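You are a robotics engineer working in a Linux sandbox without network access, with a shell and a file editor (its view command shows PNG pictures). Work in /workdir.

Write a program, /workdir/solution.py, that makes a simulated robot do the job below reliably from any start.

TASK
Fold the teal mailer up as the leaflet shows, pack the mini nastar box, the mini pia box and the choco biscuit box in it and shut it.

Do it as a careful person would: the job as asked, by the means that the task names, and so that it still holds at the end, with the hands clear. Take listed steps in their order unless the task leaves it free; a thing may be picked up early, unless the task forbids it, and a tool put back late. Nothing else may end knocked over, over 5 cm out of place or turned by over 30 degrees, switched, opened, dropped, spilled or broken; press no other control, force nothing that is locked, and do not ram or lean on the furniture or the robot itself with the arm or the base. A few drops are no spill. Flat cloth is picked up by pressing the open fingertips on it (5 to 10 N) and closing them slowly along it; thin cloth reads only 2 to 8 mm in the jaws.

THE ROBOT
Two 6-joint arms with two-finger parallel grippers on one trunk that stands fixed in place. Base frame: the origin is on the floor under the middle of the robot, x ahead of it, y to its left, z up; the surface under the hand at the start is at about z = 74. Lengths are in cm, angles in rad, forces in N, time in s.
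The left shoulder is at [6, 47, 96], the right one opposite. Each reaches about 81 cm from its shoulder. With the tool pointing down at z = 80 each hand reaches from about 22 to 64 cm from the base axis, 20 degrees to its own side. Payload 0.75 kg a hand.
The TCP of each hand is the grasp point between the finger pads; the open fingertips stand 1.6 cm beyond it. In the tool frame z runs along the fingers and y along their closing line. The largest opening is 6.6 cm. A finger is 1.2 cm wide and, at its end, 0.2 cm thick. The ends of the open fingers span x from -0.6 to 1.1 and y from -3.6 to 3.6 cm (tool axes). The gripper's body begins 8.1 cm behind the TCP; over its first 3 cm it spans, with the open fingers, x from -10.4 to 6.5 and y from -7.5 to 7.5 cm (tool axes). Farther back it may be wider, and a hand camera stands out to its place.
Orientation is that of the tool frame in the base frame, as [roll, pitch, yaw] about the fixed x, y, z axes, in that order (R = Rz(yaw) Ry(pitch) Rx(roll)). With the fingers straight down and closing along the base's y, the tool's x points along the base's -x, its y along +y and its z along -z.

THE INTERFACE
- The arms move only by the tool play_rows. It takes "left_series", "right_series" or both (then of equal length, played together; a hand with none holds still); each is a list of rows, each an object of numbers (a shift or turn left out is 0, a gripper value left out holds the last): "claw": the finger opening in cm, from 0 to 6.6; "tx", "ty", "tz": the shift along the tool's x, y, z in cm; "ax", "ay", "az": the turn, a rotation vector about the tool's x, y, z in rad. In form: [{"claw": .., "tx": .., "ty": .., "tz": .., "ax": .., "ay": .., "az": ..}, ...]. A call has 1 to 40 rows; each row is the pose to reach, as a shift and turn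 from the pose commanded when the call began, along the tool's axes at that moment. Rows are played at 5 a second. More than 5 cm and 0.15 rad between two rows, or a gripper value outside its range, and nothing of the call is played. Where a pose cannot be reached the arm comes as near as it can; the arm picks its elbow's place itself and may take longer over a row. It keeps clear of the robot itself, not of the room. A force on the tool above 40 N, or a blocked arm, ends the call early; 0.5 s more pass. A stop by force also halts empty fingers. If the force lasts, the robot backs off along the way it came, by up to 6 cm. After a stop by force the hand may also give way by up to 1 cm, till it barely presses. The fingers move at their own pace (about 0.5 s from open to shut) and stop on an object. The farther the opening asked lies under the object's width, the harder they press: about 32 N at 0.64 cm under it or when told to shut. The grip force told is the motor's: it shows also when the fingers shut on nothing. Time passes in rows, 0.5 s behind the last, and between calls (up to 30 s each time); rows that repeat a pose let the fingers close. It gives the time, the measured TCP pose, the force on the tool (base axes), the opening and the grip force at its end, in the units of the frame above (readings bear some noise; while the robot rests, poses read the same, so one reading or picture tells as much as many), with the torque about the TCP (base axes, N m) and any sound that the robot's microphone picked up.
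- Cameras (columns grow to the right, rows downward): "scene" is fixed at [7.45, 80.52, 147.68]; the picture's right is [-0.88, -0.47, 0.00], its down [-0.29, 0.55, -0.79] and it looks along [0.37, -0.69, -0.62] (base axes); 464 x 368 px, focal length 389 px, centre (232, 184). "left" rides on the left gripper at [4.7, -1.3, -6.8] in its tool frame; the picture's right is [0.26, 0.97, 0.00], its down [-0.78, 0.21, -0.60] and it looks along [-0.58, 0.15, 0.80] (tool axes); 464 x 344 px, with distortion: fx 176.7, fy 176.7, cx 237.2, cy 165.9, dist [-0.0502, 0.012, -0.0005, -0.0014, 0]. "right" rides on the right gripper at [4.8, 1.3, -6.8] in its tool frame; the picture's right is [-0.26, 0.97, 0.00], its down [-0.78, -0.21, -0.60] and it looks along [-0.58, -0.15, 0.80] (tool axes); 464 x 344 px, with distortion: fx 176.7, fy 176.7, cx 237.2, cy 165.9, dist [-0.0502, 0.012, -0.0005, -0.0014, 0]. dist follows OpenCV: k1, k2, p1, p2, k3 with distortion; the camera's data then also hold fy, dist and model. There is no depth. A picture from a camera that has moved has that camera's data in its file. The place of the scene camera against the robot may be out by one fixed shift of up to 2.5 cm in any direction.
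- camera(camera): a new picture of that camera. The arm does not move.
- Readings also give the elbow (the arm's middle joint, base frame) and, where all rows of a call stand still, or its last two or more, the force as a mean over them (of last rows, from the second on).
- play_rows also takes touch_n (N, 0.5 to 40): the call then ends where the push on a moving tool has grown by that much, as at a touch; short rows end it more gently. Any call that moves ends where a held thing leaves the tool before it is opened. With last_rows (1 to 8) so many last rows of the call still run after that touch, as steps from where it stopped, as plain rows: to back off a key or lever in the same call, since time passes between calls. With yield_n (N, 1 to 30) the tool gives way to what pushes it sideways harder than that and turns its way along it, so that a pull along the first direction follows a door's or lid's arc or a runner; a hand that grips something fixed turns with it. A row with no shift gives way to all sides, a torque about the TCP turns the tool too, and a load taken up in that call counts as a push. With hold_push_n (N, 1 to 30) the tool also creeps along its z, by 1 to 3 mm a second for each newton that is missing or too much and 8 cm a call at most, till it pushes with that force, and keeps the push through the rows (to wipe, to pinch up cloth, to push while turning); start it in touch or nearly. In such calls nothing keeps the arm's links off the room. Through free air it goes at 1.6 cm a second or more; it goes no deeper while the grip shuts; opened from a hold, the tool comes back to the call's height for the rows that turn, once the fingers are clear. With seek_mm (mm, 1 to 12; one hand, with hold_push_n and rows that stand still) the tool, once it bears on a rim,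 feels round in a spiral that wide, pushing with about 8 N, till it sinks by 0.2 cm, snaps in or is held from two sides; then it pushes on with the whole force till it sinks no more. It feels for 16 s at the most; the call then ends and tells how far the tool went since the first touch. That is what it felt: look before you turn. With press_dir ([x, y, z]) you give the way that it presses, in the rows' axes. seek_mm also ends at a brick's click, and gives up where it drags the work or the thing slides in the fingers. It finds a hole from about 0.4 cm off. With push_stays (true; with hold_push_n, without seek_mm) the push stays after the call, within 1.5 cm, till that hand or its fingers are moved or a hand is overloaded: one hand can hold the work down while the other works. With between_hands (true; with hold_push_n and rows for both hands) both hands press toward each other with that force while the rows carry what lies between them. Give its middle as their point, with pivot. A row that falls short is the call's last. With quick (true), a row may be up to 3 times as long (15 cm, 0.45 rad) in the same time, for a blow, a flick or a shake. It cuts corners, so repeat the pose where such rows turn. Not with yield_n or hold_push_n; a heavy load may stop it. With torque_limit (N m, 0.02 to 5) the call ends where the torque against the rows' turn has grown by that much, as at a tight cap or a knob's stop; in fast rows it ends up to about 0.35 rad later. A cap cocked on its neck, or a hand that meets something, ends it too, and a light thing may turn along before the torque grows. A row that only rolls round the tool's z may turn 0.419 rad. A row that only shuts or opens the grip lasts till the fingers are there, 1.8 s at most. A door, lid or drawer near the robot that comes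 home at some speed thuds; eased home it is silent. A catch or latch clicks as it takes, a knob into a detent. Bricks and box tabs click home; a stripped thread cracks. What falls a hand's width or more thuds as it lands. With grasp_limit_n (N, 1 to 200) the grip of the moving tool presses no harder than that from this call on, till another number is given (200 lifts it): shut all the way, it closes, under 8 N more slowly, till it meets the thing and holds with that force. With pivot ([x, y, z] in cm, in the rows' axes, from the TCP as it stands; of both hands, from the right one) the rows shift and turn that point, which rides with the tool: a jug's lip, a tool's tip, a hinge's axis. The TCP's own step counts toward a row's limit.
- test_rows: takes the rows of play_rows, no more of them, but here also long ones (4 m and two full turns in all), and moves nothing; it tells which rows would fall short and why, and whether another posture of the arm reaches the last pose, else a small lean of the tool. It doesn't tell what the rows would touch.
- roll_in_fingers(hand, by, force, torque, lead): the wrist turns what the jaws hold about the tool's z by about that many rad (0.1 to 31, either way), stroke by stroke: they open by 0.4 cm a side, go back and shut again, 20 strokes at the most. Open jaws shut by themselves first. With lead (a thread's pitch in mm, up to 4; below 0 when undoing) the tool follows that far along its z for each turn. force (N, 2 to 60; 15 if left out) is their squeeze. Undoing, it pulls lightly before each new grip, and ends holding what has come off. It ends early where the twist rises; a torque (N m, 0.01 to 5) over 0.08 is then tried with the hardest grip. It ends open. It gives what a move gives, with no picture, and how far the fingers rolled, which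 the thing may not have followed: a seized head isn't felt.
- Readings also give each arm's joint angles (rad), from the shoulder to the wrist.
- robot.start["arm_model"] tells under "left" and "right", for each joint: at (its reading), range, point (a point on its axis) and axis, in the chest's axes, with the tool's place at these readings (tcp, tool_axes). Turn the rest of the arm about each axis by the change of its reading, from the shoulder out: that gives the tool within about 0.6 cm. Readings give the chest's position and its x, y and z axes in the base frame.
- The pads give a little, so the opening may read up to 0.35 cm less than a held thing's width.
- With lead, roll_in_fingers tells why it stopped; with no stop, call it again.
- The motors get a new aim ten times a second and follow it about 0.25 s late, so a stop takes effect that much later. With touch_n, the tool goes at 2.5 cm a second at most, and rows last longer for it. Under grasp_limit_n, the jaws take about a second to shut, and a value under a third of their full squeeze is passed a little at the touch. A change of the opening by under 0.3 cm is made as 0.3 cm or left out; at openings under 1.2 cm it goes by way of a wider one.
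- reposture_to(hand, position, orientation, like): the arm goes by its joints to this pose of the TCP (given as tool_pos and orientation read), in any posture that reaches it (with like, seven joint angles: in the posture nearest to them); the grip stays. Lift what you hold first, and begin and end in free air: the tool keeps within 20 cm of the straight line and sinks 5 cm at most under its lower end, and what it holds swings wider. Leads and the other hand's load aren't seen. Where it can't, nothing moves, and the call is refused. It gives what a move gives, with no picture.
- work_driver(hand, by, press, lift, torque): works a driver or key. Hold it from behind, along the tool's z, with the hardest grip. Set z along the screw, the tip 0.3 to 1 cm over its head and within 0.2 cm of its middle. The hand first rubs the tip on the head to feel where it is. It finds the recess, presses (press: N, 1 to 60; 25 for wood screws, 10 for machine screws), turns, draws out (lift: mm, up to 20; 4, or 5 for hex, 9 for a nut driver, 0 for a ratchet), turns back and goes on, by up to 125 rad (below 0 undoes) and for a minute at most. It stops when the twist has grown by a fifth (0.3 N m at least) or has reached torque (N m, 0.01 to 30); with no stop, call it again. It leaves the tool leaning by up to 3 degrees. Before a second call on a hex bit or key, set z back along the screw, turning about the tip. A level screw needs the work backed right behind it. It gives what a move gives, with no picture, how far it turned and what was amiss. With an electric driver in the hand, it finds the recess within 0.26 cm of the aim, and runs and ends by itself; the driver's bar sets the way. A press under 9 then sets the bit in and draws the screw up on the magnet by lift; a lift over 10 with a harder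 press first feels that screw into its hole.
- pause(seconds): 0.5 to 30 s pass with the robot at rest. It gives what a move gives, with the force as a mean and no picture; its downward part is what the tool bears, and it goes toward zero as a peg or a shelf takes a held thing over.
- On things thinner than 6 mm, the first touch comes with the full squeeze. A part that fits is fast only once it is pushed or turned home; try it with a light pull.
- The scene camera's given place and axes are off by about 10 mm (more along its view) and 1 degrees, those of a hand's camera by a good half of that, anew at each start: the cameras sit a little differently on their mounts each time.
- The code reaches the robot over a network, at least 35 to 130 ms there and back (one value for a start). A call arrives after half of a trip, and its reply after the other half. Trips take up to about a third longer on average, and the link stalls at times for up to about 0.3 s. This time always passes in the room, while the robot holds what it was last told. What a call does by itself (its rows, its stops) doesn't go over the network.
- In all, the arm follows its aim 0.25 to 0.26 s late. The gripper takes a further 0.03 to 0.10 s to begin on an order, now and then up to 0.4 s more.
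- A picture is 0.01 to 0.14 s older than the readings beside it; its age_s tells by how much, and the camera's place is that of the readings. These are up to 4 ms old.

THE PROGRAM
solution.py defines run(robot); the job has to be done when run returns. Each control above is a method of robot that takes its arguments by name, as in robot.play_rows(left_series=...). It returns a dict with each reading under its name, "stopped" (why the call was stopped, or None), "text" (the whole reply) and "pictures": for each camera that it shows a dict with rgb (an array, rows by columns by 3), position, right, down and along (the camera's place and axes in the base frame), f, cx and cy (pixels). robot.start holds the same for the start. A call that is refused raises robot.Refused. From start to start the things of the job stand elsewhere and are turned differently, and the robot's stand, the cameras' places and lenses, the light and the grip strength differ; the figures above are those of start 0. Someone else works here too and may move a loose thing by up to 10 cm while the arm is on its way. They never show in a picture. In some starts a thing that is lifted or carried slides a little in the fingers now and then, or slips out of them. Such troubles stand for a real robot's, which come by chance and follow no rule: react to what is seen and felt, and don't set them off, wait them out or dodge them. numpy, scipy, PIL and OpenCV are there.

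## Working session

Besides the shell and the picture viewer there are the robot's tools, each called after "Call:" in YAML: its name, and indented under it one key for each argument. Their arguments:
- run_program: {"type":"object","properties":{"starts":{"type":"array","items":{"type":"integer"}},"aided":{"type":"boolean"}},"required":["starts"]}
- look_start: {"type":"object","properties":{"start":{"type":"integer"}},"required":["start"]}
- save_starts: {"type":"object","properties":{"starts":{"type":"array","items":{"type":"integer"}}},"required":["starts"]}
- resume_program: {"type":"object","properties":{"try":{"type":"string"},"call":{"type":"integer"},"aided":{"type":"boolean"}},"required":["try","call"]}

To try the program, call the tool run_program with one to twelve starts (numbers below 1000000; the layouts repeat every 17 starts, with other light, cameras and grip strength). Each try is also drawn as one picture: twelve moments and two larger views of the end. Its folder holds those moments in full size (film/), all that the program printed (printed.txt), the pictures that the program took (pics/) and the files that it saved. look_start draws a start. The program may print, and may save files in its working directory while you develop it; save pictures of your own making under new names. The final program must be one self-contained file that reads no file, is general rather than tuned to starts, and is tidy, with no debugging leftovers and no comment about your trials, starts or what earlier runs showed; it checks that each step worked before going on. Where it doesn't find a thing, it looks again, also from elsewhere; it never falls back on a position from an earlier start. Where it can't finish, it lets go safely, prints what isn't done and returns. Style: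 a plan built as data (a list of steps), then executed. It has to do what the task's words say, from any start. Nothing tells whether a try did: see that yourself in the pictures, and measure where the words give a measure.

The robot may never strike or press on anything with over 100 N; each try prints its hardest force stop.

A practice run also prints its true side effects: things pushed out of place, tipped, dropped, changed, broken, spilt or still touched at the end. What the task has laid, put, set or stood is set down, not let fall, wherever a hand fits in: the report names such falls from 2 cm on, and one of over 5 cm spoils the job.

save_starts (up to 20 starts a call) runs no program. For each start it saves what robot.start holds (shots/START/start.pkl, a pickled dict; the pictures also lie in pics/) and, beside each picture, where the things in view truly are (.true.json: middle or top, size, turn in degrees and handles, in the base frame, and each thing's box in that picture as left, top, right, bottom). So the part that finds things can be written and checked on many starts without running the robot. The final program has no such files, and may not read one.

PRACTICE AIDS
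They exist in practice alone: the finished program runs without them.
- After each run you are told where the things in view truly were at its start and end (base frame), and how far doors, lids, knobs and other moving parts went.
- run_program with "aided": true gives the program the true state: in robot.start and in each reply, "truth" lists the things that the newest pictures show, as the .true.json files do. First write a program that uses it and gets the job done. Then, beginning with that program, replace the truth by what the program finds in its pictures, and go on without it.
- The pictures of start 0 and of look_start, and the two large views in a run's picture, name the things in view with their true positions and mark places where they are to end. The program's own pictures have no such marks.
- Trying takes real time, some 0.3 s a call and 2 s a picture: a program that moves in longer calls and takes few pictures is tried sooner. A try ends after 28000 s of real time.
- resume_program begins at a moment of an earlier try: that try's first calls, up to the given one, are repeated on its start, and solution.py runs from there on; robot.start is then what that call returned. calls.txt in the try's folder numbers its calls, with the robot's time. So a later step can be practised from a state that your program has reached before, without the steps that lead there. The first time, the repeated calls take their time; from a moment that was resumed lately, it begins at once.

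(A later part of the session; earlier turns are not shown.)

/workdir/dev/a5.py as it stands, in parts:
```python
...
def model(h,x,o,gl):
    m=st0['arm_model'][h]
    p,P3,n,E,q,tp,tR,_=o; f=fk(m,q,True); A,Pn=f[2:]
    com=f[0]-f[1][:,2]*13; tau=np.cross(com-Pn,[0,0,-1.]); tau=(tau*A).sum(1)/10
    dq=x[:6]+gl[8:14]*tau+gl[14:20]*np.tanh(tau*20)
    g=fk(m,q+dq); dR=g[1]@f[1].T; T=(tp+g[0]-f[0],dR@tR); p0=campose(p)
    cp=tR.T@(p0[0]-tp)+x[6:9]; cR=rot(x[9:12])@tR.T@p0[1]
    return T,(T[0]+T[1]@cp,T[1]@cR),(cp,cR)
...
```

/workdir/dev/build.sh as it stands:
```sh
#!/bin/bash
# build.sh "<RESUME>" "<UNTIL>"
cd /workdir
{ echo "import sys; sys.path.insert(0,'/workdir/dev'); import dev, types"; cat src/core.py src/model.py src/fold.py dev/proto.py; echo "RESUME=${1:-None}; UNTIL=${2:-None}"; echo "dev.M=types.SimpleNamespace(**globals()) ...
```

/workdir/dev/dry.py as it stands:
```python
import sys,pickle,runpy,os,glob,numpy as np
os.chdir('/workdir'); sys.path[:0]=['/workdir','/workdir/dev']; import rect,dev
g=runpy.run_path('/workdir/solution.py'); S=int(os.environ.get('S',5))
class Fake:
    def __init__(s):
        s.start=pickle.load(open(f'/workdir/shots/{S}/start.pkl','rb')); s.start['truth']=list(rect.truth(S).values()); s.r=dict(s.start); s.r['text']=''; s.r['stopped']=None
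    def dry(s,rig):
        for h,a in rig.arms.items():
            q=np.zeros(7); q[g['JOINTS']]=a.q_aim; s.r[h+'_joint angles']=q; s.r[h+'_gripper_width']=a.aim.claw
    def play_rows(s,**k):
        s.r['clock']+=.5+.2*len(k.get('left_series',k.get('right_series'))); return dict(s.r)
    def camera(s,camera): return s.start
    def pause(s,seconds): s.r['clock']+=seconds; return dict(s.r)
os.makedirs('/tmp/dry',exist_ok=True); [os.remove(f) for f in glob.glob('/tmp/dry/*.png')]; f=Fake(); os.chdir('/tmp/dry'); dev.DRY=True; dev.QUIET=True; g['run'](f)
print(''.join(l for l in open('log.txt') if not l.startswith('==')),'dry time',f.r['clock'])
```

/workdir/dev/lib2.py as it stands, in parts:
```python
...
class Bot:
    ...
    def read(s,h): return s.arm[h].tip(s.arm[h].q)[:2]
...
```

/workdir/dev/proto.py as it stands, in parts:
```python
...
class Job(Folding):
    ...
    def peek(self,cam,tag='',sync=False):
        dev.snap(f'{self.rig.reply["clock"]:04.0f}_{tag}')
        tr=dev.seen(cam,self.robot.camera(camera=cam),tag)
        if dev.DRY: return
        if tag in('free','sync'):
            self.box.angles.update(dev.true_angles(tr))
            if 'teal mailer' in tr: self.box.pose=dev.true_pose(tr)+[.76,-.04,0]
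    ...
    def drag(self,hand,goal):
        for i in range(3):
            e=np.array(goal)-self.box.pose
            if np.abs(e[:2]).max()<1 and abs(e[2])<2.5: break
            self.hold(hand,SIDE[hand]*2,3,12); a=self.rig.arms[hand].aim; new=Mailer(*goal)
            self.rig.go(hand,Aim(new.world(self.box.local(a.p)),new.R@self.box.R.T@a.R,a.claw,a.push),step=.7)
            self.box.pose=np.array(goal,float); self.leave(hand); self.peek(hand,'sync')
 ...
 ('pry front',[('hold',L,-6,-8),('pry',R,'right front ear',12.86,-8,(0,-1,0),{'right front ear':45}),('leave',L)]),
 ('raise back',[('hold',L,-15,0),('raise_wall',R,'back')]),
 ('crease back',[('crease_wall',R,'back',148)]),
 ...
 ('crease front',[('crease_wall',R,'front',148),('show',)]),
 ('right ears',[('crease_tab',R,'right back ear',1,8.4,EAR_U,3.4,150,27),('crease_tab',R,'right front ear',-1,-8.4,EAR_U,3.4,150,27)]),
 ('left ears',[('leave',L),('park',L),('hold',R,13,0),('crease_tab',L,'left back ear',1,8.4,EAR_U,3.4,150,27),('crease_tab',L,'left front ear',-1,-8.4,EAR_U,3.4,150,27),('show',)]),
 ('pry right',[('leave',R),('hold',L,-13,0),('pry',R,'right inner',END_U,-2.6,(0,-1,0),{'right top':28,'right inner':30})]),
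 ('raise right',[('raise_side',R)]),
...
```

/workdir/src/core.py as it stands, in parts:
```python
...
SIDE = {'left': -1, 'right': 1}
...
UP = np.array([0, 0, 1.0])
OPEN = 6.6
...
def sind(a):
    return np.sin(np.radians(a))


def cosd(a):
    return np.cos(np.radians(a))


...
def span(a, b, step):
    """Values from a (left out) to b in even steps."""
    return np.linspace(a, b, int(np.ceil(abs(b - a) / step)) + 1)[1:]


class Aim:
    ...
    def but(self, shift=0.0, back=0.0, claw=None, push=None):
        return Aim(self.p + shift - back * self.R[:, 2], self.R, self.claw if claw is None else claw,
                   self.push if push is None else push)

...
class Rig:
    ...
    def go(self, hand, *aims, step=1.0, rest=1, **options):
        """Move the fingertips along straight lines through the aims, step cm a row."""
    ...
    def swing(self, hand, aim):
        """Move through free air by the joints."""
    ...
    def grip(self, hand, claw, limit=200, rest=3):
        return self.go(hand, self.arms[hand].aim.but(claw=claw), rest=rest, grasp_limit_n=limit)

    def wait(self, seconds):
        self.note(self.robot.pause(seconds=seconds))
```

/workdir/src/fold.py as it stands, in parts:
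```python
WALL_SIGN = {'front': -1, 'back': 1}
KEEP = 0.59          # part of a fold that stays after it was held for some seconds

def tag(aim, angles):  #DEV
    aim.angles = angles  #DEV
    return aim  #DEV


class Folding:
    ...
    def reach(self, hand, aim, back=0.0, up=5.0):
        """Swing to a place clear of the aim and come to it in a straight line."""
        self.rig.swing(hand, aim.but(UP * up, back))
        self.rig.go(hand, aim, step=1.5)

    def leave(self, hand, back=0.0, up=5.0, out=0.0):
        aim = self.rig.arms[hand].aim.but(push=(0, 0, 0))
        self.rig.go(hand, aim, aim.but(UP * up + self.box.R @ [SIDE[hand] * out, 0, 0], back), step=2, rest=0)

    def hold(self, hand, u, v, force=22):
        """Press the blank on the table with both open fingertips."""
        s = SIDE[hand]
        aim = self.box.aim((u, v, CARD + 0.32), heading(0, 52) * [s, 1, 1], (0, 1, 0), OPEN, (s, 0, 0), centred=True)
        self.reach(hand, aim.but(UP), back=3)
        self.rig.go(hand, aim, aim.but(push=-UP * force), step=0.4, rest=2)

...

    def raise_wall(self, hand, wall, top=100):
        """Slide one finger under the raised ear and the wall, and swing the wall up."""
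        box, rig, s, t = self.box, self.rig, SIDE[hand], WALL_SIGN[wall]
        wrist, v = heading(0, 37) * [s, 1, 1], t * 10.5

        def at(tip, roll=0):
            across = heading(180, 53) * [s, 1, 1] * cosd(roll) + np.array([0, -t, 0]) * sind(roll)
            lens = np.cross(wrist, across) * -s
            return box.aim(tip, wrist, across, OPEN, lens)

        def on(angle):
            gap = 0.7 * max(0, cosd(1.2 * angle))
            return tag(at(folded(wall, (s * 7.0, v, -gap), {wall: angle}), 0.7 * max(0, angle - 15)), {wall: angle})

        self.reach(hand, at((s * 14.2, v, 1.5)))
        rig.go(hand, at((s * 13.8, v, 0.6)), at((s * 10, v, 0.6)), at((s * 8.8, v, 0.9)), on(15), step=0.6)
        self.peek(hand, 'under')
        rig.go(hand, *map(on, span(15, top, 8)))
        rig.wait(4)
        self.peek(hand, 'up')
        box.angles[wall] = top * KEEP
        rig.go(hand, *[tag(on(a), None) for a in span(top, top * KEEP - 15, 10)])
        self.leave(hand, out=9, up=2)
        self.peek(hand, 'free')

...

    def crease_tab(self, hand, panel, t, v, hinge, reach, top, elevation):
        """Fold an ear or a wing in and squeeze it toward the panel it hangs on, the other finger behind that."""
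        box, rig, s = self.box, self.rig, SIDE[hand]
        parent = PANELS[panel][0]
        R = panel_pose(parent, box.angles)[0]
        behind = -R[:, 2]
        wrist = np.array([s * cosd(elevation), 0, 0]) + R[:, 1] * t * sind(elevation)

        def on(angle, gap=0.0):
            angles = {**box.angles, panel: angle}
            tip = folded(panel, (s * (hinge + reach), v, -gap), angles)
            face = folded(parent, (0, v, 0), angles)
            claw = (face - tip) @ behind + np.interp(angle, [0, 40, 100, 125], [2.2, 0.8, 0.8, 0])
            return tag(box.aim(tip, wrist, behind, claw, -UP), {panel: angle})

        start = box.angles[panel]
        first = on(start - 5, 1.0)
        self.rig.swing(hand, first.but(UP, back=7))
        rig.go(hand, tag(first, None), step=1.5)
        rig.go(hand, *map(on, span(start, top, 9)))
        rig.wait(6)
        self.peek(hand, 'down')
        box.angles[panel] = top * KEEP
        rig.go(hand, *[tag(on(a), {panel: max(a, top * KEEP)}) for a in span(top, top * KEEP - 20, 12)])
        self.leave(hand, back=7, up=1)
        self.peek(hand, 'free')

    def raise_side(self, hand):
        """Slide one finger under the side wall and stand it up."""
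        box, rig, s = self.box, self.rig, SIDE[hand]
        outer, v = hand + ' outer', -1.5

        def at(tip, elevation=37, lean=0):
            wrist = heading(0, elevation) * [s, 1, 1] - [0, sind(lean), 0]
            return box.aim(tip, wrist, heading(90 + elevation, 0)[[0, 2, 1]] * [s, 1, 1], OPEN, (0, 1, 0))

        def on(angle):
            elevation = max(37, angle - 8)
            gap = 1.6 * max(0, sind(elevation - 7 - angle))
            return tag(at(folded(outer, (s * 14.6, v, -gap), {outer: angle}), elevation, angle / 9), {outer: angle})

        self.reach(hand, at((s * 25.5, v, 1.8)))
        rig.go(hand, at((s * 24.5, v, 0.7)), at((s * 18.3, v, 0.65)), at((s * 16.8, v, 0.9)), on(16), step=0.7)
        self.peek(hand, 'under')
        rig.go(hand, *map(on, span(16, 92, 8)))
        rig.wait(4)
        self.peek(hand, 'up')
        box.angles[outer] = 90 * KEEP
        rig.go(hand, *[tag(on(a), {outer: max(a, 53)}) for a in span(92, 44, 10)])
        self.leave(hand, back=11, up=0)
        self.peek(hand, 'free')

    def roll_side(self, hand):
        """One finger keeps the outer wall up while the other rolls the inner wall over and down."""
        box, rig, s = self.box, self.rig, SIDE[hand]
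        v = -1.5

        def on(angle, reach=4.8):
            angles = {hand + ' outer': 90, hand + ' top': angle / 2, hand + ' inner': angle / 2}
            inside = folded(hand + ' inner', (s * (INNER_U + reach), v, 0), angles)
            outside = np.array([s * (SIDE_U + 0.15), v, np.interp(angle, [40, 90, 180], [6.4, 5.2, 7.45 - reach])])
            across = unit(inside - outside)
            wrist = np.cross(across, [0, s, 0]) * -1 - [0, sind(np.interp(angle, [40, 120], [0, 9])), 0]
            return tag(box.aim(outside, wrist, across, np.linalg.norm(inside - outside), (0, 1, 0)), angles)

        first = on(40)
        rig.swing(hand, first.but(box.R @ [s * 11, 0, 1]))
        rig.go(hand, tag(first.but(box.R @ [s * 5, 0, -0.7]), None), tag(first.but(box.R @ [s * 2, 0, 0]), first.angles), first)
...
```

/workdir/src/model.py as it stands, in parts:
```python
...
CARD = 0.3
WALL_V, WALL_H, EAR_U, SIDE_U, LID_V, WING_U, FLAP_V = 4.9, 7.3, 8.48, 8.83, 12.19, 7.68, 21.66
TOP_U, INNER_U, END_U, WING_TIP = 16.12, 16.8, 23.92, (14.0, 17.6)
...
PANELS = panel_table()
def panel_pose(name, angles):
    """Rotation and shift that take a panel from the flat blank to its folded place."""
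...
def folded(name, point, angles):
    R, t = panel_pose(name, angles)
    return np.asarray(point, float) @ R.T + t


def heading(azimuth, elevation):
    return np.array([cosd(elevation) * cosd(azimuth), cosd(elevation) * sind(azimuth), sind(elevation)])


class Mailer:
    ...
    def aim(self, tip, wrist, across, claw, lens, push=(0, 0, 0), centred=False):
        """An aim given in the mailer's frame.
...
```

```bash
cd /workdir; python3 - <<'EOF'
import re
m=open('src/model.py').read()
m=m.rstrip()+'''

    def side_aim(self, hand, tip, azimuth, elevation, roll, claw, push=(0, 0, 0), centred=False):
        """An aim for a hand that comes from its own end of the mailer.

        The wrist lies at the elevation, swung toward the lid by the azimuth. Without roll the other finger is
        above the one at tip and the camera faces the front; roll turns the other finger toward the lid."""
        flip = np.array([SIDE[hand], 1, 1])
        above, beside = heading(azimuth + 180, 90 - elevation), heading(azimuth + 90, 0)
        return self.aim(tip, flip * heading(azimuth, elevation), flip * (above * cosd(roll) + beside * sind(roll)),
                        claw, flip * (above * sind(roll) - beside * cosd(roll)), push, centred)


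def lookup(table, key):
    """Interpolate in a table of key: values."""
    return [np.interp(key, list(table), column) for column in zip(*table.values())]
'''
open('src/model.py','w').write(m)
f=open('src/fold.py').read()
a=f.index('    def raise_wall'); b=f.index('    def crease_tab')
f=f[:a]+'''    def swing_wall(self, hand, wall, top):
        """Bring one finger behind the wall (under its raised ear, if it lies flat) and swing the wall in."""
        box, rig, s, t = self.box, self.rig, SIDE[hand], WALL_SIGN[wall]

        def at(tip, angle=0):
            return box.side_aim(hand, tip, *lookup(WALL_GRIP[wall], angle))

        def on(angle, u=7.3, gap=0.0):
            gap += 0.1 + 0.6 * max(0, cosd(1.2 * angle))
            return tag(at(folded(wall, (s * u, t * 9.9, -gap), {wall: angle}), angle), {wall: max(angle, box.angles[wall])})

        start = max(15, box.angles[wall])
        if start < 30:
            self.reach(hand, at((s * 14.2, t * 9.6, 1.5)))
            rig.go(hand, at((s * 13.8, t * 9.6, 0.6)), at((s * 10, t * 9.6, 0.6)), at((s * 8.8, t * 9.8, 0.9)), on(start), step=0.6)
        else:
            self.reach(hand, on(start - 14, 17), up=2, back=2)
            rig.go(hand, on(start - 14), step=1.5)
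        self.peek(hand, 'under')
        rig.go(hand, *map(on, span(start, top, 8)))
        rig.wait(6)
        self.peek(hand, 'up')
        box.angles[wall] = top * KEEP
        end = top * KEEP - 14
        rig.go(hand, *map(on, span(top, end, 10)), on(end, 17), step=1.5)
        self.leave(hand, out=2, up=2)
        self.peek(hand, 'free')

'''+f[b:]
f=f.replace("KEEP = 0.59","""WALL_GRIP = {        # wall angle: azimuth, elevation, roll and opening of the hand that swings it
    'back': {15: (0, 37, 0, OPEN), 45: (-5, 22, -5, OPEN), 80: (0, 15, -40, OPEN), 100: (8, 19, -70, OPEN),
             115: (18, 25, -98, 5), 130: (28, 30, -108, 3.5), 150: (30, 32, -110, 2.5)},
    'front': {15: (0, 37, 0, OPEN), 60: (-5, 35, 0, OPEN), 100: (-10, 30, 0, OPEN), 150: (-13, 27, 0, OPEN)}}
KEEP = 0.59""")
open('src/fold.py','w').write(f)
p=open('dev/proto.py').read()
a=p.index(" ('raise back'"); b=p.index(" ('right ears'")
p=p[:a]+""" ('raise back',[('hold',L,-3,0),('swing_wall',R,'back',95)]),
 ('raise front',[('swing_wall',R,'front',95),('leave',L)]),
 ('crease back',[('hold',L,-15,0),('swing_wall',R,'back',148)]),
 ('crease front',[('swing_wall',R,'front',148),('show',)]),
"""+p[b:]
open('dev/proto.py','w').write(p)
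EOF
dev/build.sh; python3 dev/dry.py | tail -n +10
```

```text
- hold left -3 0
- swing_wall right back 95
   CLOSE r [5.3 9.9 3.3] 16 fing-right back ear:0.7@12
   CLOSE r [7.1 1.8 6.6] 19 fing-right back ear:0.8@2 other-back:0.5@10 other-lid:0.5@16 other-left back ear:0.6@10 other-left wing:0.5@10
   CLOSE r [15.7  8.9  6. ] 22 other-back:0.5@0 other-lid:0.5@4 other-left back ear:0.5@4 other-left wing:0.5@4 fing-right back ear:0.7@8
- swing_wall right front 95
   CLOSE r [ 5.3 -9.9  3.3] 16 fing-right front ear:0.7@14
   CLOSE r [ 5.6 -4.4  8. ] 11 fing-right front ear:0.7@6 other-front:0.5@8 other-left front ear:0.6@10
   CLOSE r [15.1 -8.9  5.7] 14 other-front:0.5@0 other-left front ear:0.7@0 fing-right front ear:0.7@2
- leave left
- hold left -15 0
- swing_wall right back 148
   CLOSE r [ 8.1 -0.2  2.6] 29 body-right wing:0.8@0
   CLOSE r [16.2  4.8  7.5] 27 body-right wing:0.8@18
- swing_wall right front 148
   CLOSE r [ 5.4 -8.9  5.7] 8 fing-right front ear:0.8@6
   CLOSE r [ 5.8 -0.5  5.9] 15 fing-right front ear:0.7@4
   CLOSE r [15.2 -6.4  7.6] 16 fing-right front ear:0.7@6
- show
- crease_tab right right back ear 1 8.4 8.48 3.4 150 27
   CLOSE r [5.6 4.2 3.7] 17 body-right wing:0.3@12
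   CLOSE r [9.9 4.  3.7] 8 body-right wing:0.3@0
- crease_tab right right front ear -1 -8.4 8.48 3.4 150 27
   CLOSE r [18.3 -6.1  7.8] 4 j6:0.6@3
TROUBLE the right hand cannot reach [ 31. -15.  80.]
 dry time 195.3
```

```bash
cd /workdir; python3 - <<'EOF'
f=open('src/fold.py').read()
a=f.index('    def crease_tab'); b=f.index('    def raise_side')
f=f[:a]+'''    def crease_tab(self, hand, kind, top):
        """Fold an ear or a wing in and squeeze it toward the panel it hangs on, the other finger behind that."""
        box, rig, s, panel = self.box, self.rig, SIDE[hand], f'{hand} {kind}'
        parent, (hinge, _) = PANELS[panel][:2]
        v, reach, azimuth, elevation, lens = TAB_GRIP[kind]
        behind = -panel_pose(parent, box.angles)[0][:, 2]
        wrist = heading(azimuth, elevation) * [s, 1, 1]

        def on(angle, gap=0.0):
            angles = {**box.angles, panel: angle}
            tip = folded(panel, (hinge + s * reach, v, -gap), angles)
            claw = (folded(parent, (0, v, 0), angles) - tip) @ behind + np.interp(angle, [0, 40, 100, 125], [2.2, 0.8, 0.8, 0])
            return tag(box.aim(tip, wrist, behind, max(claw, 0), UP * lens), {panel: max(angle, box.angles[panel])})

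        start = box.angles[panel]
        first = on(start - 5, 1.0)
        self.rig.swing(hand, first.but(UP, back=7))
        rig.go(hand, tag(first, None), step=1.5)
        rig.go(hand, *map(on, span(start, top, 9)))
        rig.wait(6)
        self.peek(hand, 'down')
        box.angles[panel] = top * KEEP
        rig.go(hand, *map(on, span(top, top * KEEP - 20, 12)))
        self.leave(hand, back=7, up=1)
        self.peek(hand, 'free')

'''+f[b:]
f=f.replace("KEEP = 0.59","""TAB_GRIP = {         # where the finger presses (v, distance from the hinge), azimuth, elevation, side of the camera
    'back ear': (8.4, 2.8, -10, 23, -1), 'front ear': (-8.0, 2.8, 0, 55, 1), 'wing': (17.2, 3.2, 0, 12, 1)}
KEEP = 0.59""")
f=f.replace("def hold(self, hand, u, v, force=22):","def hold(self, hand, u, v, azimuth=0, force=22):")
f=f.replace("""        s = SIDE[hand]
        aim = self.box.aim((u, v, CARD + 0.32), heading(0, 52) * [s, 1, 1], (0, 1, 0), OPEN, (s, 0, 0), centred=True)
""","""        aim = self.box.side_aim(hand, (u, v, CARD + 0.32), azimuth, 52, -90, OPEN, centred=True)
""")
open('src/fold.py','w').write(f)
p=open('dev/proto.py').read()
p=p.replace("SIDE[hand]*2,3,12)","SIDE[hand]*2,3,0,12)")
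a=p.index(" ('raise back'"); b=p.index(" ('pry right'")
p=p[:a]+""" ('raise back',[('hold',L,-3,-1.3,-15),('swing_wall',R,'back',85),('leave',L)]),
 ('raise front',[('hold',L,-3,1.3,15),('swing_wall',R,'front',85),('leave',L)]),
 ('crease back',[('hold',L,-15,0),('swing_wall',R,'back',148)]),
 ('crease front',[('swing_wall',R,'front',148),('show',)]),
 ('right ears',[('crease_tab',R,'back ear',158),('crease_tab',R,'front ear',158)]),
 ('left ears',[('leave',L),('park',L),('hold',R,15,0),('crease_tab',L,'back ear',158),('crease_tab',L,'front ear',158),('show',)]),
"""+p[b:]
p=p.replace("('hold',L,-13,0)","('hold',L,-15,0)")
open('dev/proto.py','w').write(p)
EOF
dev/build.sh; python3 dev/dry.py | tail -n +10
```

```text
- hold left -3 -1.3 -15
   CLOSE l [-3.  -1.3  1.6] 7 j5:0.9@6
   CLOSE l [-3.  -1.3  0.6] 13 j5:0.9@2
- swing_wall right back 85
   CLOSE r [5.3 9.9 3.3] 16 fing-right back ear:0.7@12
   CLOSE r [6.8 3.1 7.3] 15 fing-right back ear:0.8@4
   CLOSE r [15.5  9.2  5.5] 18 fing-right back ear:0.7@8
- leave left
   CLOSE l [-3.  -1.3  5.6] 11 j5:0.9@0
- hold left -3 1.3 15
   CLOSE l [-3.   1.3  1.6] 7 fing-back:1.0@6 body-lid:0.6@6 body-left wing:0.7@6
   CLOSE l [-3.   1.3  0.6] 13 fing-back:0.7@2 body-lid:0.1@2 body-left wing:0.3@2
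- swing_wall right front 85
   CLOSE r [ 5.3 -9.9  3.3] 16 other-back:0.5@12 other-lid:0.5@12 other-left wing:0.7@12 fing-right front ear:0.7@14
   CLOSE r [ 5.6 -5.3  7.9] 10 other-back:0.5@0 other-lid:0.5@0 other-left wing:0.7@0 fing-right front ear:0.7@6
   CLOSE r [15.1 -9.3  5.2] 13 other-back:0.5@0 other-lid:0.5@0 other-left wing:0.7@0 fing-right front ear:0.6@0
- leave left
   CLOSE l [-3.   1.3  5.6] 11 fing-back:0.7@0 body-lid:0.1@0 body-left wing:0.3@0
- hold left -15 0
- swing_wall right back 148
   CLOSE r [ 8.1 -0.2  2.6] 29 fing-right back ear:0.7@24
   CLOSE r [16.2  4.8  7.5] 27 body-right wing:0.8@18
- swing_wall right front 148
   CLOSE r [ 5.4 -9.3  5.2] 8 fing-right front ear:0.8@6
   CLOSE r [ 5.8 -0.5  5.9] 16 fing-right front ear:0.7@4
   CLOSE r [15.2 -6.4  7.6] 16 fing-right front ear:0.7@6
- show
- crease_tab right back ear 158
   CLOSE r [6.  4.5 3.7] 18 body-right wing:0.5@16 fing-back:0.7@16 fing-right back ear:0.7@16 fing-right wing:1.0@16
   CLOSE r [9.7 4.2 3.8] 9 fing-right back ear:0.9@0 body-right wing:0.7@0
- crease_tab right front ear 158
- leave left
- park left
- hold right 15 0
- crease_tab left back ear 158
   CLOSE l [-11.2   6.9   3.6] 6 body-left inner:1.0@4
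   CLOSE l [-6.   4.5  3.7] 20 body-left wing:0.5@18 fing-back:0.7@18 fing-left back ear:0.7@18 fing-left wing:1.0@18
   CLOSE l [-9.7  4.2  3.8] 9 fing-back:1.0@0 fing-left back ear:0.9@0 body-left wing:0.7@0
- crease_tab left front ear 158
- show
- leave right
- hold left -15 0
- pry right right inner 23.92 -2.6 (0, -1, 0) {'right top': 28, 'right inner': 30}
- raise_side right
   CLOSE r [12.5 -1.5  3.9] 20 fing-right inner:0.7@12 body-right inner:0.1@18
TROUBLE the right hand cannot reach [36. -9. 81.]
 dry time 326.00000000000006
```

```bash
cd /workdir; python3 - <<'EOF'
f=open('src/fold.py').read()
a=f.index('    def raise_side')
f=f[:a]+'''    def raise_side(self, hand):
        """Bring the shut fingers under the raised end of the side wall and stand the wall up."""
        box, rig, s = self.box, self.rig, SIDE[hand]
        outer = hand + ' outer'

        def at(u, w):
            return box.side_aim(hand, (s * u, -1, w), 0, 44, 0, 0)

        def on(angle):
            radius = np.interp(angle, [15, 40, 70], [10.5, 8.2, 6.0])
            return tag(at(SIDE_U + radius * cosd(angle) + 0.15, radius * sind(angle)), {outer: max(angle, box.angles[outer])})

        self.reach(hand, at(27, 1.5))
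        rig.go(hand, at(23.5, 1.0), on(15), step=0.7)
        self.peek(hand, 'under')
        rig.go(hand, *map(on, span(15, 90, 8)))
        rig.wait(5)
        self.peek(hand, 'up')
        box.angles[outer] = 90 * KEEP
        rig.go(hand, at(20, 4.5), step=1.5)
        self.leave(hand, out=5, up=4)
        self.peek(hand, 'free')

    def roll_side(self, hand):
        """One finger keeps the outer wall up while the other rolls the inner wall over and down."""
        box, rig, s = self.box, self.rig, SIDE[hand]
        v = -1.0

        def on(angle, out=0.0):
            reach, tilt = lookup({72: (5.8, 20), 110: (5.6, 14), 150: (4.8, 5), 180: (4.5, 0)}, angle)
            angles = {hand + ' outer': 90, hand + ' top': angle / 2, hand + ' inner': angle / 2}
            inside = folded(hand + ' inner', (s * (INNER_U + reach), v, 0), angles)
            across = np.array([s * cosd(tilt), 0, -sind(tilt)])
            claw = (SIDE_U + 0.15 - s * inside[0]) / cosd(tilt)
            wrist = np.array([s * sind(tilt), -sind(10), cosd(tilt)])
            return tag(box.aim(inside + [s * out, 0, 0], wrist, across, min(claw, OPEN), (0, 1, 0)), None if out else angles)

        self.reach(hand, on(72, 16), up=3)
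        rig.go(hand, on(72, 1), on(72))
        self.peek(hand, 'up')
        rig.go(hand, *map(on, span(72, 120, 8)))
        self.peek(hand, 'flat')
        rig.go(hand, *map(on, span(120, 165, 8)))
        self.peek(hand, 'down')
        rig.go(hand, on(180))
        self.peek(hand, 'home')
        rig.grip(hand, 0, limit=20)
        self.peek(hand, 'squeezed')
        box.angles.update(on(180).angles)
        rig.grip(hand, 3)
        self.leave(hand, up=7)
        self.peek(hand, 'free')
'''
f=f.replace("azimuth, 52, -90, OPEN","azimuth, 57, -90, OPEN")
open('src/fold.py','w').write(f)
p=open('dev/proto.py').read()
a=p.index(" ('raise back'"); b=p.index(" ('crease back'")
p=p[:a]+""" ('raise front',[('hold',L,-3,1.3,15),('swing_wall',R,'front',85),('leave',L)]),
 ('raise back',[('hold',L,-3,-1.3,-10),('swing_wall',R,'back',85),('leave',L)]),
"""+p[b:]
open('dev/proto.py','w').write(p)
EOF
dev/build.sh; python3 dev/dry.py | tail -n +10 | sed -E 's/ fing-(left|right) (back|front) ear:[0-9.]+@[0-9]+//' | grep -v -E 'CLOSE . \[[^]]*\] [0-9]+$'
```

```text
- hold left -3 1.3 15
- swing_wall right front 85
- leave left
- hold left -3 -1.3 -10
   CLOSE l [-3.  -1.3  0.6] 13 fing-front:0.8@2
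- swing_wall right back 85
   CLOSE r [5.3 9.9 3.3] 16 other-front:0.6@12
   CLOSE r [6.8 3.1 7.3] 15 other-front:0.6@0 other-lid:0.6@12 other-left wing:0.6@12
   CLOSE r [15.5  9.2  5.5] 18 other-front:0.6@0
- leave left
   CLOSE l [-3.  -1.3  5.6] 11 fing-front:0.8@0
- hold left -15 0
- swing_wall right back 148
   CLOSE r [16.2  4.8  7.5] 27 body-right wing:0.8@18
- swing_wall right front 148
- show
- crease_tab right back ear 158
   CLOSE r [6.  4.5 3.7] 18 body-right wing:0.5@16 fing-back:0.7@16 fing-right wing:1.0@16
   CLOSE r [9.7 4.2 3.8] 9 body-right wing:0.7@0
- crease_tab right front ear 158
- leave left
- park left
- hold right 15 0
- crease_tab left back ear 158
   CLOSE l [-11.2   6.9   3.6] 6 body-left inner:1.0@4
   CLOSE l [-6.   4.5  3.7] 20 body-left wing:0.5@18 fing-back:0.7@18 fing-left wing:1.0@18
   CLOSE l [-9.7  4.2  3.8] 9 fing-back:1.0@0 body-left wing:0.7@0
- crease_tab left front ear 158
- show
- leave right
- hold left -15 0
- pry right right inner 23.92 -2.6 (0, -1, 0) {'right top': 28, 'right inner': 30}
- raise_side right
   CLOSE r [19.1 -1.   2.7] 14 fing-right inner:0.8@12
   CLOSE r [ 9. -1.  6.] 18 fing-right inner:0.9@0
   CLOSE r [20.  -1.   4.5] 9 body-right inner:0.7@0 fing-right inner:0.7@0
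- roll_side right
   CLOSE r [22.  -1.   8.8] 3 j6:0.7@2
   CLOSE r [ 6.  -1.   8.8] 17 j6:0.9@0 fing-right inner:0.7@14
   CLOSE r [ 8.5 -1.   2.9] 4 body-right inner:0.1@0
- show
 dry time 354.20000000000005
```

Call:
run_program:
  starts: [5]
  aided: true

```text
start 5: the program ran to its end; ended at 392 s after 163 calls; force stops 1, the hardest at 41 N; side effects: post box left side is still touched; picture: runs/020_start5/film.png
truly, at the start (base frame, cm): teal mailer middle [34.9, 5.8, 74.1], turned -82.0 degrees; mini nastar box middle [22.4, 25.3, 74.8], turned 104.0 degrees; teal mailer inside top [35.2, 5.9, 74.3], turned -82.0 degrees; mini pia box middle [34.4, -26.7, 74.8], turned 109.0 degrees; choco biscuit box middle [61.8, -10.9, 74.8], turned -160.0 degrees; teal mailer left back ear middle [41.6, 17.5, 74.1], turned to 0.0 degrees (shut 90.0, open 0.0); teal mailer left outer wall middle [33.1, 18.2, 74.1], turned to -0.0 degrees (shut 90.0, open 0.0); teal mailer left wall top middle [32.5, 22.1, 74.1], turned to 0.0 degrees (shut 90.0, open 0.0); teal mailer back wall middle [43.3, 7.0, 74.1], turned to -0.0 degrees (shut 90.0, open 0.0); teal mailer left inner wall middle [32.0, 26.0, 74.1], turned to 0.0 degrees (shut 90.0, open 0.0); teal mailer left lid wing middle [50.0, 18.4, 74.1], turned to 0.0 degrees (shut 90.0, open 0.0); teal mailer left front ear middle [25.0, 15.1, 74.1], turned to -0.0 degrees (shut 90.0, open 0.0); teal mailer right wall top middle [37.2, -10.5, 74.1], turned to 0.0 degrees (shut 90.0, open 0.0); teal mailer right inner wall middle [37.8, -14.4, 74.1], turned to 0.0 degrees (shut 90.0, open 0.0); teal mailer right outer wall middle [36.6, -6.6, 74.1], turned to -0.0 degrees (shut 90.0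, open 0.0); teal mailer right front ear middle [28.1, -5.9, 74.1], turned to -0.0 degrees (shut 90.0, open 0.0)
truly, at the end (base frame, cm): teal mailer middle [37.2, -1.5, 74.1], turned -89.0 degrees; mini nastar box middle [22.4, 25.3, 74.8], turned 104.0 degrees; teal mailer inside top [37.6, -1.5, 74.3], turned -89.0 degrees; mini pia box middle [34.9, -27.9, 74.7], turned 104.0 degrees; choco biscuit box middle [62.6, -11.7, 74.8], turned -149.0 degrees; teal mailer left wall top middle [36.9, 15.0, 74.1], turned to 0.7 degrees (shut 90.0, open 0.0); teal mailer left outer wall middle [36.9, 11.0, 74.1], turned to -0.0 degrees (shut 90.0, open 0.0); teal mailer left inner wall middle [36.8, 18.8, 74.2], turned to -0.1 degrees (shut 90.0, open 0.0); teal mailer left back ear middle [44.8, 9.3, 76.0], turned to 1.3 degrees (shut 90.0, open 0.0); teal mailer left front ear middle [30.1, 8.9, 77.1], turned to 14.1 degrees (shut 90.0, open 0.0); teal mailer right inner wall middle [37.5, -20.8, 76.8], turned to 43.3 degrees (shut 90.0, open 0.0); teal mailer right wall top middle [37.5, -18.0, 74.2], turned to 3.5 degrees (shut 90.0, open 0.0); teal mailer left lid wing middle [52.0, 9.1, 80.4], turned to 0.1 degrees (shut 90.0, open 0.0); teal mailer right outer wall middle [37.4, -14.0, 74.2], turned to -0.0 degrees (shut 90.0, open 0.0); teal mailer back wall middle [45.2, -1.4, 76.1], turned to 31.6 degrees (shut 90.0, open 0.0); teal mailer right front ear middle [31.7, -10.0, 78.2], turned to 93.1 degrees (shut 90.0, open 0.0)
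truly, parts that move: teal mailer left back ear turns from 90 (shut) to 0 (open) degrees: 0 at the start, -1.3 to 1.3 on the way, 1.3 at the end; teal mailer left outer wall turns from 90 (shut) to 0 (open) degrees: -0 at the start, -0.2 to 1.7 on the way, -0 at the end; teal mailer left wall top turns from 90 (shut) to 0 (open) degrees: 0 at the start, -3.3 to 1.8 on the way, 0.7 at the end; teal mailer back wall turns from 90 (shut) to 0 (open) degrees: -0 at the start, -0 to 75.3 on the way, 31.6 at the end; teal mailer left inner wall turns from 90 (shut) to 0 (open) degrees: 0 at the start, -0.8 to 0 on the way, -0.1 at the end; teal mailer left lid wing turns from 90 (shut) to 0 (open) degrees: 0 at the start, 0 to 0.1 on the way, 0.1 at the end; teal mailer left front ear turns from 90 (shut) to 0 (open) degrees: -0 at the start, -1.3 to 28.1 on the way, 14.1 at the end; teal mailer right wall top turns from 90 (shut) to 0 (open) degrees: 0 at the start, 0 to 17.4 on the way, 3.5 at the end
```

```bash
cd /workdir; grep -v '^[0-9]' runs/020_start5/log.txt | cut -c1-140 | head -90; grep STOP runs/020_start5/log.txt
```

```text
== drag at 0.0
- park right
- drag left (37, 0, -90)
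  see l sync  [ 36.8   0.3 -86.4] 
  see l sync  [ 36.8   0.2 -86.4] 
  see l sync  [ 36.7   0.1 -86.6] 
- show
  see s sync  [ 36.7   0.1 -86.6] 
== pry back at 36.0
- hold left -6 8
- pry right right back ear 12.86 8 (0, -1, 0) {'right back ear': 45}
  see r pried rbe=42 [ 36.8   0.  -86.1] 
  see r free rbe=41 [ 36.8   0.  -86.1] 
- leave left
== pry front at 70.1
- hold left -6 -8
- pry right right front ear 12.86 -8 (0, -1, 0) {'right front ear': 45}
  see r pried rbe=41 rfe=40 [ 36.9  -0.1 -86.1] 
  see r free rbe=41 rfe=40 [ 36.9  -0.1 -86.1] 
- leave left
== raise front at 101.7
- hold left -3 1.3 15
- swing_wall right front 85
  see r under front=3 rbe=41 rfe=44 [ 36.8  -0.1 -86.1] 
  see r up front=82 rbe=41 rfe=44 [ 36.9  -0.1 -85.9] 
  see r free front=46 rbe=41 rfe=40 [ 36.9  -0.1 -85.9] 
- leave left
== raise back at 133.9
- hold left -3 -1.3 -10
- swing_wall right back 85
  see r under back=1 front=46 rbe=46 [ 36.9  -0.1 -85.6] 
  see r up back=72 front=46 rbe=46 rfe=40 [ 36.8  -0.2 -86.1] 
  see r free back=35 front=46 rbe=42 [ 36.9  -0.1 -85.7] 
- leave left
== crease back at 167.2
- hold left -15 0
- swing_wall right back 148
  see r under back=35 rbe=42 [ 36.9  -0.2 -85.7] 
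  see r up back=74 lbe=-1 rbe=-28 ro=4 rt=2 [ 33.9  -0.9 -96. ] 
  see r free lbe=1 lo=2 rbe=-2 ri=1 ro=2 rt=1 rw=1 [ 33.9  -0.9 -96.1] tilt 2
== crease front at 200.4
- swing_wall right front 148
  see r under front=45 lbe=1 lo=2 rfe=40 ri=1 ro=2 rt=1 [ 33.9  -0.9 -96.1] tilt 2
  see r up front=94 lbe=1 lfe=-1 rbe=-2 rfe=39 ri=6 rt=7 [ 36.3  -0.6 -88.4] 
  see r free front=50 lbe=1 lfe=1 lo=1 lt=2 rfe=39 ri=1 ro=2 rt=1 [ 36.3  -0.6 -88.8] tilt 1
- show
  see s sync front=50 lbe=1 lfe=1 lo=1 lt=2 rfe=39 ri=1 ro=2 rt=1 [ 36.3  -0.6 -88.8] tilt 1
== right ears at 221.8
- crease_tab right back ear 158
  see r down back=35 lbe=1 lfe=1 lo=1 lt=2 rbe=-2 rfe=39 ro=2 rt=1 rw=1 [ 36.3  -0.6 -88.8] tilt 1
  see r free lbe=1 lfe=1 lo=1 lt=2 rbe=-2 rfe=39 ri=1 ro=2 rt=1 rw=1 [ 36.3  -0.6 -88.8] tilt 1
- crease_tab right front ear 158
  see r down front=37 lbe=1 lfe=1 lt=2 rbe=-2 rfe=158 ri=2 ro=4 rt=2 [ 36.3  -0.6 -88.8] 
  see r free front=42 lbe=1 lfe=1 lt=2 rfe=93 ri=2 ro=4 rt=2 [ 36.2  -0.7 -88.9] 
== left ears at 265.6
- leave left
- park left
- hold right 15 0
    ['stopped in row 13 (right hand): the force on the tool passed its limit at 41 N (the readings are from after the stop); the command']
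- crease_tab left back ear 158
  see l down back=34 lbe=1 lfe=1 lt=-3 rfe=93 ri=1 rt=1 [ 36.6  -0.5 -88.3] tilt 29
  see l free lbe=1 lfe=1 lt=-2 rfe=93 ri=1 rt=1 [ 36.5  -0.6 -87.6] tilt 29
- crease_tab left front ear 158
  see l down front=56 lbe=1 lfe=28 lt=-1 rbe=2 rfe=93 ri=1 rt=1 [ 37.8  -1.5 -89. ] tilt 28
  see l free back=34 front=48 lfe=14 lt=-1 rbe=2 rfe=93 ri=1 rt=1 [ 37.7  -1.4 -89. ] tilt 28
- show
  see s sync back=34 front=48 lfe=14 lt=-1 rbe=2 rfe=93 ri=1 rt=1 [ 37.7  -1.4 -89. ] tilt 28
== pry right at 323.9
- leave right
- hold left -15 0
- pry right right inner 23.92 -2.6 (0, -1, 0) {'right top': 28, 'right inner': 30}
  see r pried lbe=1 lfe=14 lo=2 rbe=2 rfe=93 ri=62 ro=4 rt=17 [ 37.1  -1.5 -89. ] tilt 2
  see r free lbe=1 lfe=14 rbe=2 rfe=93 ri=32 rt=5 [ 37.1  -1.5 -89. ] 
== raise right at 362.0
- raise_side right
  see r under lbe=1 lfe=14 rbe=2 rfe=93 ri=44 ro=3 rt=10 [ 37.1  -1.5 -89. ] 
  see r up front=48 lbe=1 lfe=14 rbe=4 rfe=93 ri=58 rt=6 [ 37.2  -1.5 -89. ] 
  see r free back=32 front=48 lbe=1 lfe=14 ri=43 rt=4 [ 37.2  -1.5 -89. ] 
== roll right at 384.4
- roll_side right
TROUBLE the right hand cannot reach [ 37. -24.  84.]
281 r [15.0 -0.0 0.6] e -0.48 0.10 0.62 F 9 -13 36 w 6.61 STOP stopped in row 13 (right hand): the force on the tool passed its limit at 41 N (the readin
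```

View /workdir/runs/020_start5/film.png

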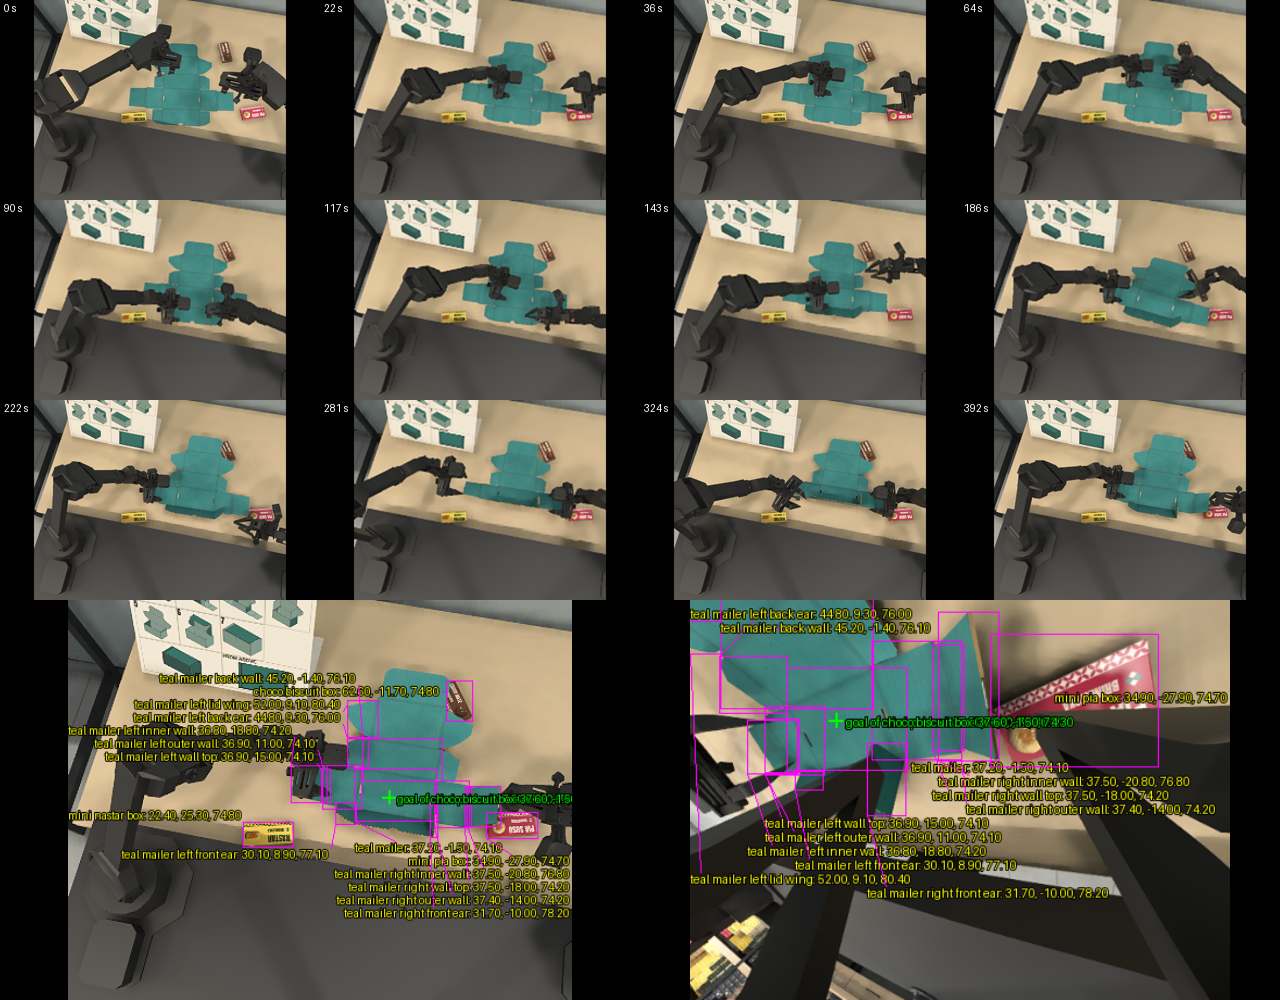

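```bash
cd /workdir; sed -n '/== drag/,/== right ears/p' runs/020_start5/log.txt | cut -c1-120 | awk 'NR<16 || NR>30'
```

```text
== drag at 0.0
- park right
5 r [22.0 -3.0 16.0] e 0.05 0.11 0.01 F -3 7 -2 w 6.61 
- drag left (37, 0, -90)
10 l [-3.6 3.0 9.1] e 0.02 0.04 -0.07 F 2 1 2 w 6.61 
12 l [-2.0 3.0 1.6] e -0.02 0.11 -0.10 F -6 -4 3 w 6.61 
14 l [-2.0 3.0 0.6] e 0.05 0.13 -0.05 F -5 -2 15 w 6.61 
17 l [4.4 3.7 0.6] e -0.87 1.14 -0.02 F -14 -4 20 w 6.59 
19 l [-2.0 3.0 5.6] e -0.08 -0.06 -0.56 F 3 3 -5 w 6.61 
  see l sync  [ 36.8   0.3 -86.4] 
20 l [-3.6 3.0 9.1] e -0.12 -0.00 -0.44 F 7 5 -3 w 6.61 
22 l [-2.0 3.0 1.6] e -0.13 0.19 -0.19 F -6 -5 3 w 6.61 
24 l [-2.0 3.0 0.6] e -0.01 0.23 0.06 F -6 -2 17 w 6.61 
25 l [-1.6 2.6 0.6] e -0.40 0.63 -0.06 F -8 -4 18 w 6.61 
27 l [-2.0 3.0 5.6] e -0.21 -0.10 -0.40 F 2 4 -4 w 6.61 
47 r [10.6 8.0 6.7] e 0.00 -0.14 -0.26 F 8 -8 1 w 6.61 
49 r [10.6 8.0 1.7] e -0.12 -0.17 -0.10 F -1 2 3 w 6.61 
52 r [9.5 8.0 0.6] e 0.11 -0.01 -0.17 F 16 -8 3 w 6.61 
58 r [9.5 8.0 0.6] e 0.27 0.04 -0.30 F 15 -6 3 w 6.17 
61 r [8.4 8.0 3.7] e 0.45 0.18 0.22 F 9 -4 8 w 4.28 
  see r pried rbe=42 [ 36.8   0.  -86.1] 
66 r [9.4 8.0 4.0] e -0.13 0.01 -0.65 F -9 11 -4 w 6.61 
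67 r [10.9 8.0 7.0] e -0.01 -0.07 -0.52 F -8 10 -3 w 6.61 
  see r free rbe=41 [ 36.8   0.  -86.1] 
- leave left
70 l [-6.0 8.0 5.6] e -0.12 -0.05 -0.60 F 3 5 -3 w 6.61 
== pry front at 70.1
- hold left -6 -8
72 l [-7.6 -8.0 9.1] e 0.01 0.02 -0.15 F 6 5 -4 w 6.61 
74 l [-6.0 -8.0 1.6] e -0.03 0.07 -0.22 F -5 -3 5 w 6.61 
77 l [-6.0 -8.0 0.6] e 0.06 0.19 -0.06 F -4 -2 24 w 6.59 
- pry right right front ear 12.86 -8 (0, -1, 0) {'right front ear': 45}
79 r [10.6 -8.0 6.7] e -0.06 0.06 -0.13 F -6 6 -3 w 6.61 
81 r [10.6 -8.0 1.7] e -0.14 0.07 -0.07 F -1 2 3 w 6.61 
83 r [9.5 -8.0 0.6] e 0.17 0.04 -0.10 F 16 -5 3 w 6.61 
90 r [9.5 -8.0 0.6] e 0.23 0.03 -0.11 F 14 -2 4 w 6.48 
92 r [8.4 -8.0 3.7] e 0.08 0.10 0.47 F 11 -4 7 w 4.72 
  see r pried rbe=41 rfe=40 [ 36.9  -0.1 -86.1] 
98 r [9.4 -8.0 4.0] e -0.03 0.12 -0.22 F -7 5 -3 w 6.55 
99 r [10.9 -8.0 7.0] e 0.08 0.07 -0.19 F -7 5 -2 w 6.55 
  see r free rbe=41 rfe=40 [ 36.9  -0.1 -86.1] 
- leave left
102 l [-6.1 -8.1 5.6] e 0.05 -0.15 -0.32 F 0 1 -4 w 6.61 
== raise front at 101.7
- hold left -3 1.3 15
103 l [-4.6 1.7 9.1] e -0.19 0.05 -0.37 F -6 -6 2 w 6.61 
105 l [-3.0 1.3 1.6] e -0.06 0.12 -0.08 F -7 -5 3 w 6.61 
108 l [-3.0 1.3 0.6] e 0.08 0.17 0.03 F -2 -0 25 w 6.59 
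- swing_wall right front 85
112 r [12.2 -9.6 9.1] e -0.09 0.26 -0.04 F -3 4 -4 w 6.55 
113 r [12.2 -9.6 4.1] e -0.08 0.25 0.04 F 3 -2 3 w 6.55 
117 r [5.3 -9.9 3.3] e 0.93 0.73 -0.54 F 13 -6 6 w 6.61 
  see r under front=3 rbe=41 rfe=44 [ 36.8  -0.1 -86.1] 
120 r [5.6 -5.3 7.9] e 0.69 -0.50 -1.41 F 10 -11 1 w 6.61 
  see r up front=82 rbe=41 rfe=44 [ 36.9  -0.1 -85.9] 
130 r [15.1 -9.3 5.2] e -0.33 0.08 0.21 F -2 5 -6 w 6.55 
131 r [17.1 -9.3 7.2] e -0.32 0.12 0.12 F -3 5 -6 w 6.55 
  see r free front=46 rbe=41 rfe=40 [ 36.9  -0.1 -85.9] 
- leave left
134 l [-3.0 1.3 5.6] e -0.13 -0.03 -0.41 F 2 2 -4 w 6.61 
== raise back at 133.9
- hold left -3 -1.3 -10
136 l [-4.6 -1.6 9.1] e -0.11 -0.13 -0.11 F 6 6 -3 w 6.61 
138 l [-3.0 -1.3 1.6] e -0.16 0.02 -0.10 F -5 -2 5 w 6.61 
141 l [-3.0 -1.3 0.6] e -0.06 0.13 -0.06 F -6 -2 28 w 6.59 
- swing_wall right back 85
143 r [12.2 9.6 9.1] e -0.07 -0.08 -0.06 F 3 -8 2 w 6.55 
145 r [12.2 9.6 4.1] e 0.00 0.11 -0.25 F 3 -8 4 w 6.55 
148 r [5.3 9.9 3.3] e 0.96 0.59 -0.63 F 9 -12 4 w 6.59 
  see r under back=1 front=46 rbe=46 [ 36.9  -0.1 -85.6] 
152 r [6.8 3.1 7.3] e 0.85 1.08 -0.76 F -2 11 -10 w 6.61 
  see r up back=72 front=46 rbe=46 rfe=40 [ 36.8  -0.2 -86.1] 
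163 r [15.5 9.2 5.5] e -0.14 -0.18 -0.44 F -3 8 -7 w 6.55 
164 r [17.5 9.2 7.5] e -0.17 -0.05 -0.42 F -1 6 -6 w 6.55 
  see r free back=35 front=46 rbe=42 [ 36.9  -0.1 -85.7] 
- leave left
167 l [-3.0 -1.3 5.6] e -0.15 -0.10 -0.38 F 3 3 -5 w 6.61 
== crease back at 167.2
- hold left -15 0
169 l [-16.6 0.0 9.1] e 0.01 0.05 0.09 F 4 5 -2 w 6.61 
171 l [-15.0 0.0 1.6] e 0.06 -0.06 -0.00 F -4 -4 4 w 6.61 
174 l [-15.0 0.0 0.6] e 0.15 0.08 -0.04 F -4 -1 24 w 6.59 
- swing_wall right back 148
175 r [16.8 9.8 7.1] e -0.27 -0.13 -0.37 F 2 -2 -3 w 6.55 
177 r [15.2 9.8 4.0] e -0.24 -0.02 -0.12 F 2 -8 4 w 6.55 
179 r [5.5 9.8 4.0] e -0.32 -0.13 -0.15 F 5 -8 4 w 6.55 
  see r under back=35 rbe=42 [ 36.9  -0.2 -85.7] 
186 r [8.1 -0.2 2.6] e 0.87 1.54 -0.07 F 7 -4 6 w 2.56 
  see r up back=74 lbe=-1 rbe=-28 ro=4 rt=2 [ 33.9  -0.9 -96. ] 
199 r [16.2 4.8 7.5] e -0.24 0.06 -0.24 F -2 7 -6 w 6.5 
200 r [18.2 4.8 9.5] e -0.16 0.07 -0.29 F -1 6 -7 w 6.5 
  see r free lbe=1 lo=2 rbe=-2 ri=1 ro=2 rt=1 rw=1 [ 33.9  -0.9 -96.1] tilt 2
== crease front at 200.4
- swing_wall right front 148
202 r [16.7 -9.5 8.0] e -0.40 0.20 0.23 F -2 4 -6 w 6.5 
204 r [15.0 -9.5 4.8] e -0.24 0.19 0.06 F 3 -2 5 w 6.5 
206 r [5.3 -9.5 4.8] e -0.11 0.11 -0.19 F 4 -3 2 w 6.5 
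  see r under front=45 lbe=1 lo=2 rfe=40 ri=1 ro=2 rt=1 [ 33.9  -0.9 -96.1] tilt 2
210 r [5.8 -0.5 5.9] e -0.45 -1.25 -0.19 F 8 -9 8 w 6.48 
  see r up front=94 lbe=1 lfe=-1 rbe=-2 rfe=39 ri=6 rt=7 [ 36.3  -0.6 -88.4] 
221 r [15.2 -6.4 7.6] e -0.10 0.06 0.16 F -4 3 -6 w 6.5 
222 r [17.2 -6.4 9.6] e -0.13 0.13 0.12 F -4 3 -6 w 6.5 
  see r free front=50 lbe=1 lfe=1 lo=1 lt=2 rfe=39 ri=1 ro=2 rt=1 [ 36.3  -0.6 -88.8] tilt 1
- show
  see s sync front=50 lbe=1 lfe=1 lo=1 lt=2 rfe=39 ri=1 ro=2 rt=1 [ 36.3  -0.6 -88.8] tilt 1
== right ears at 221.8
```

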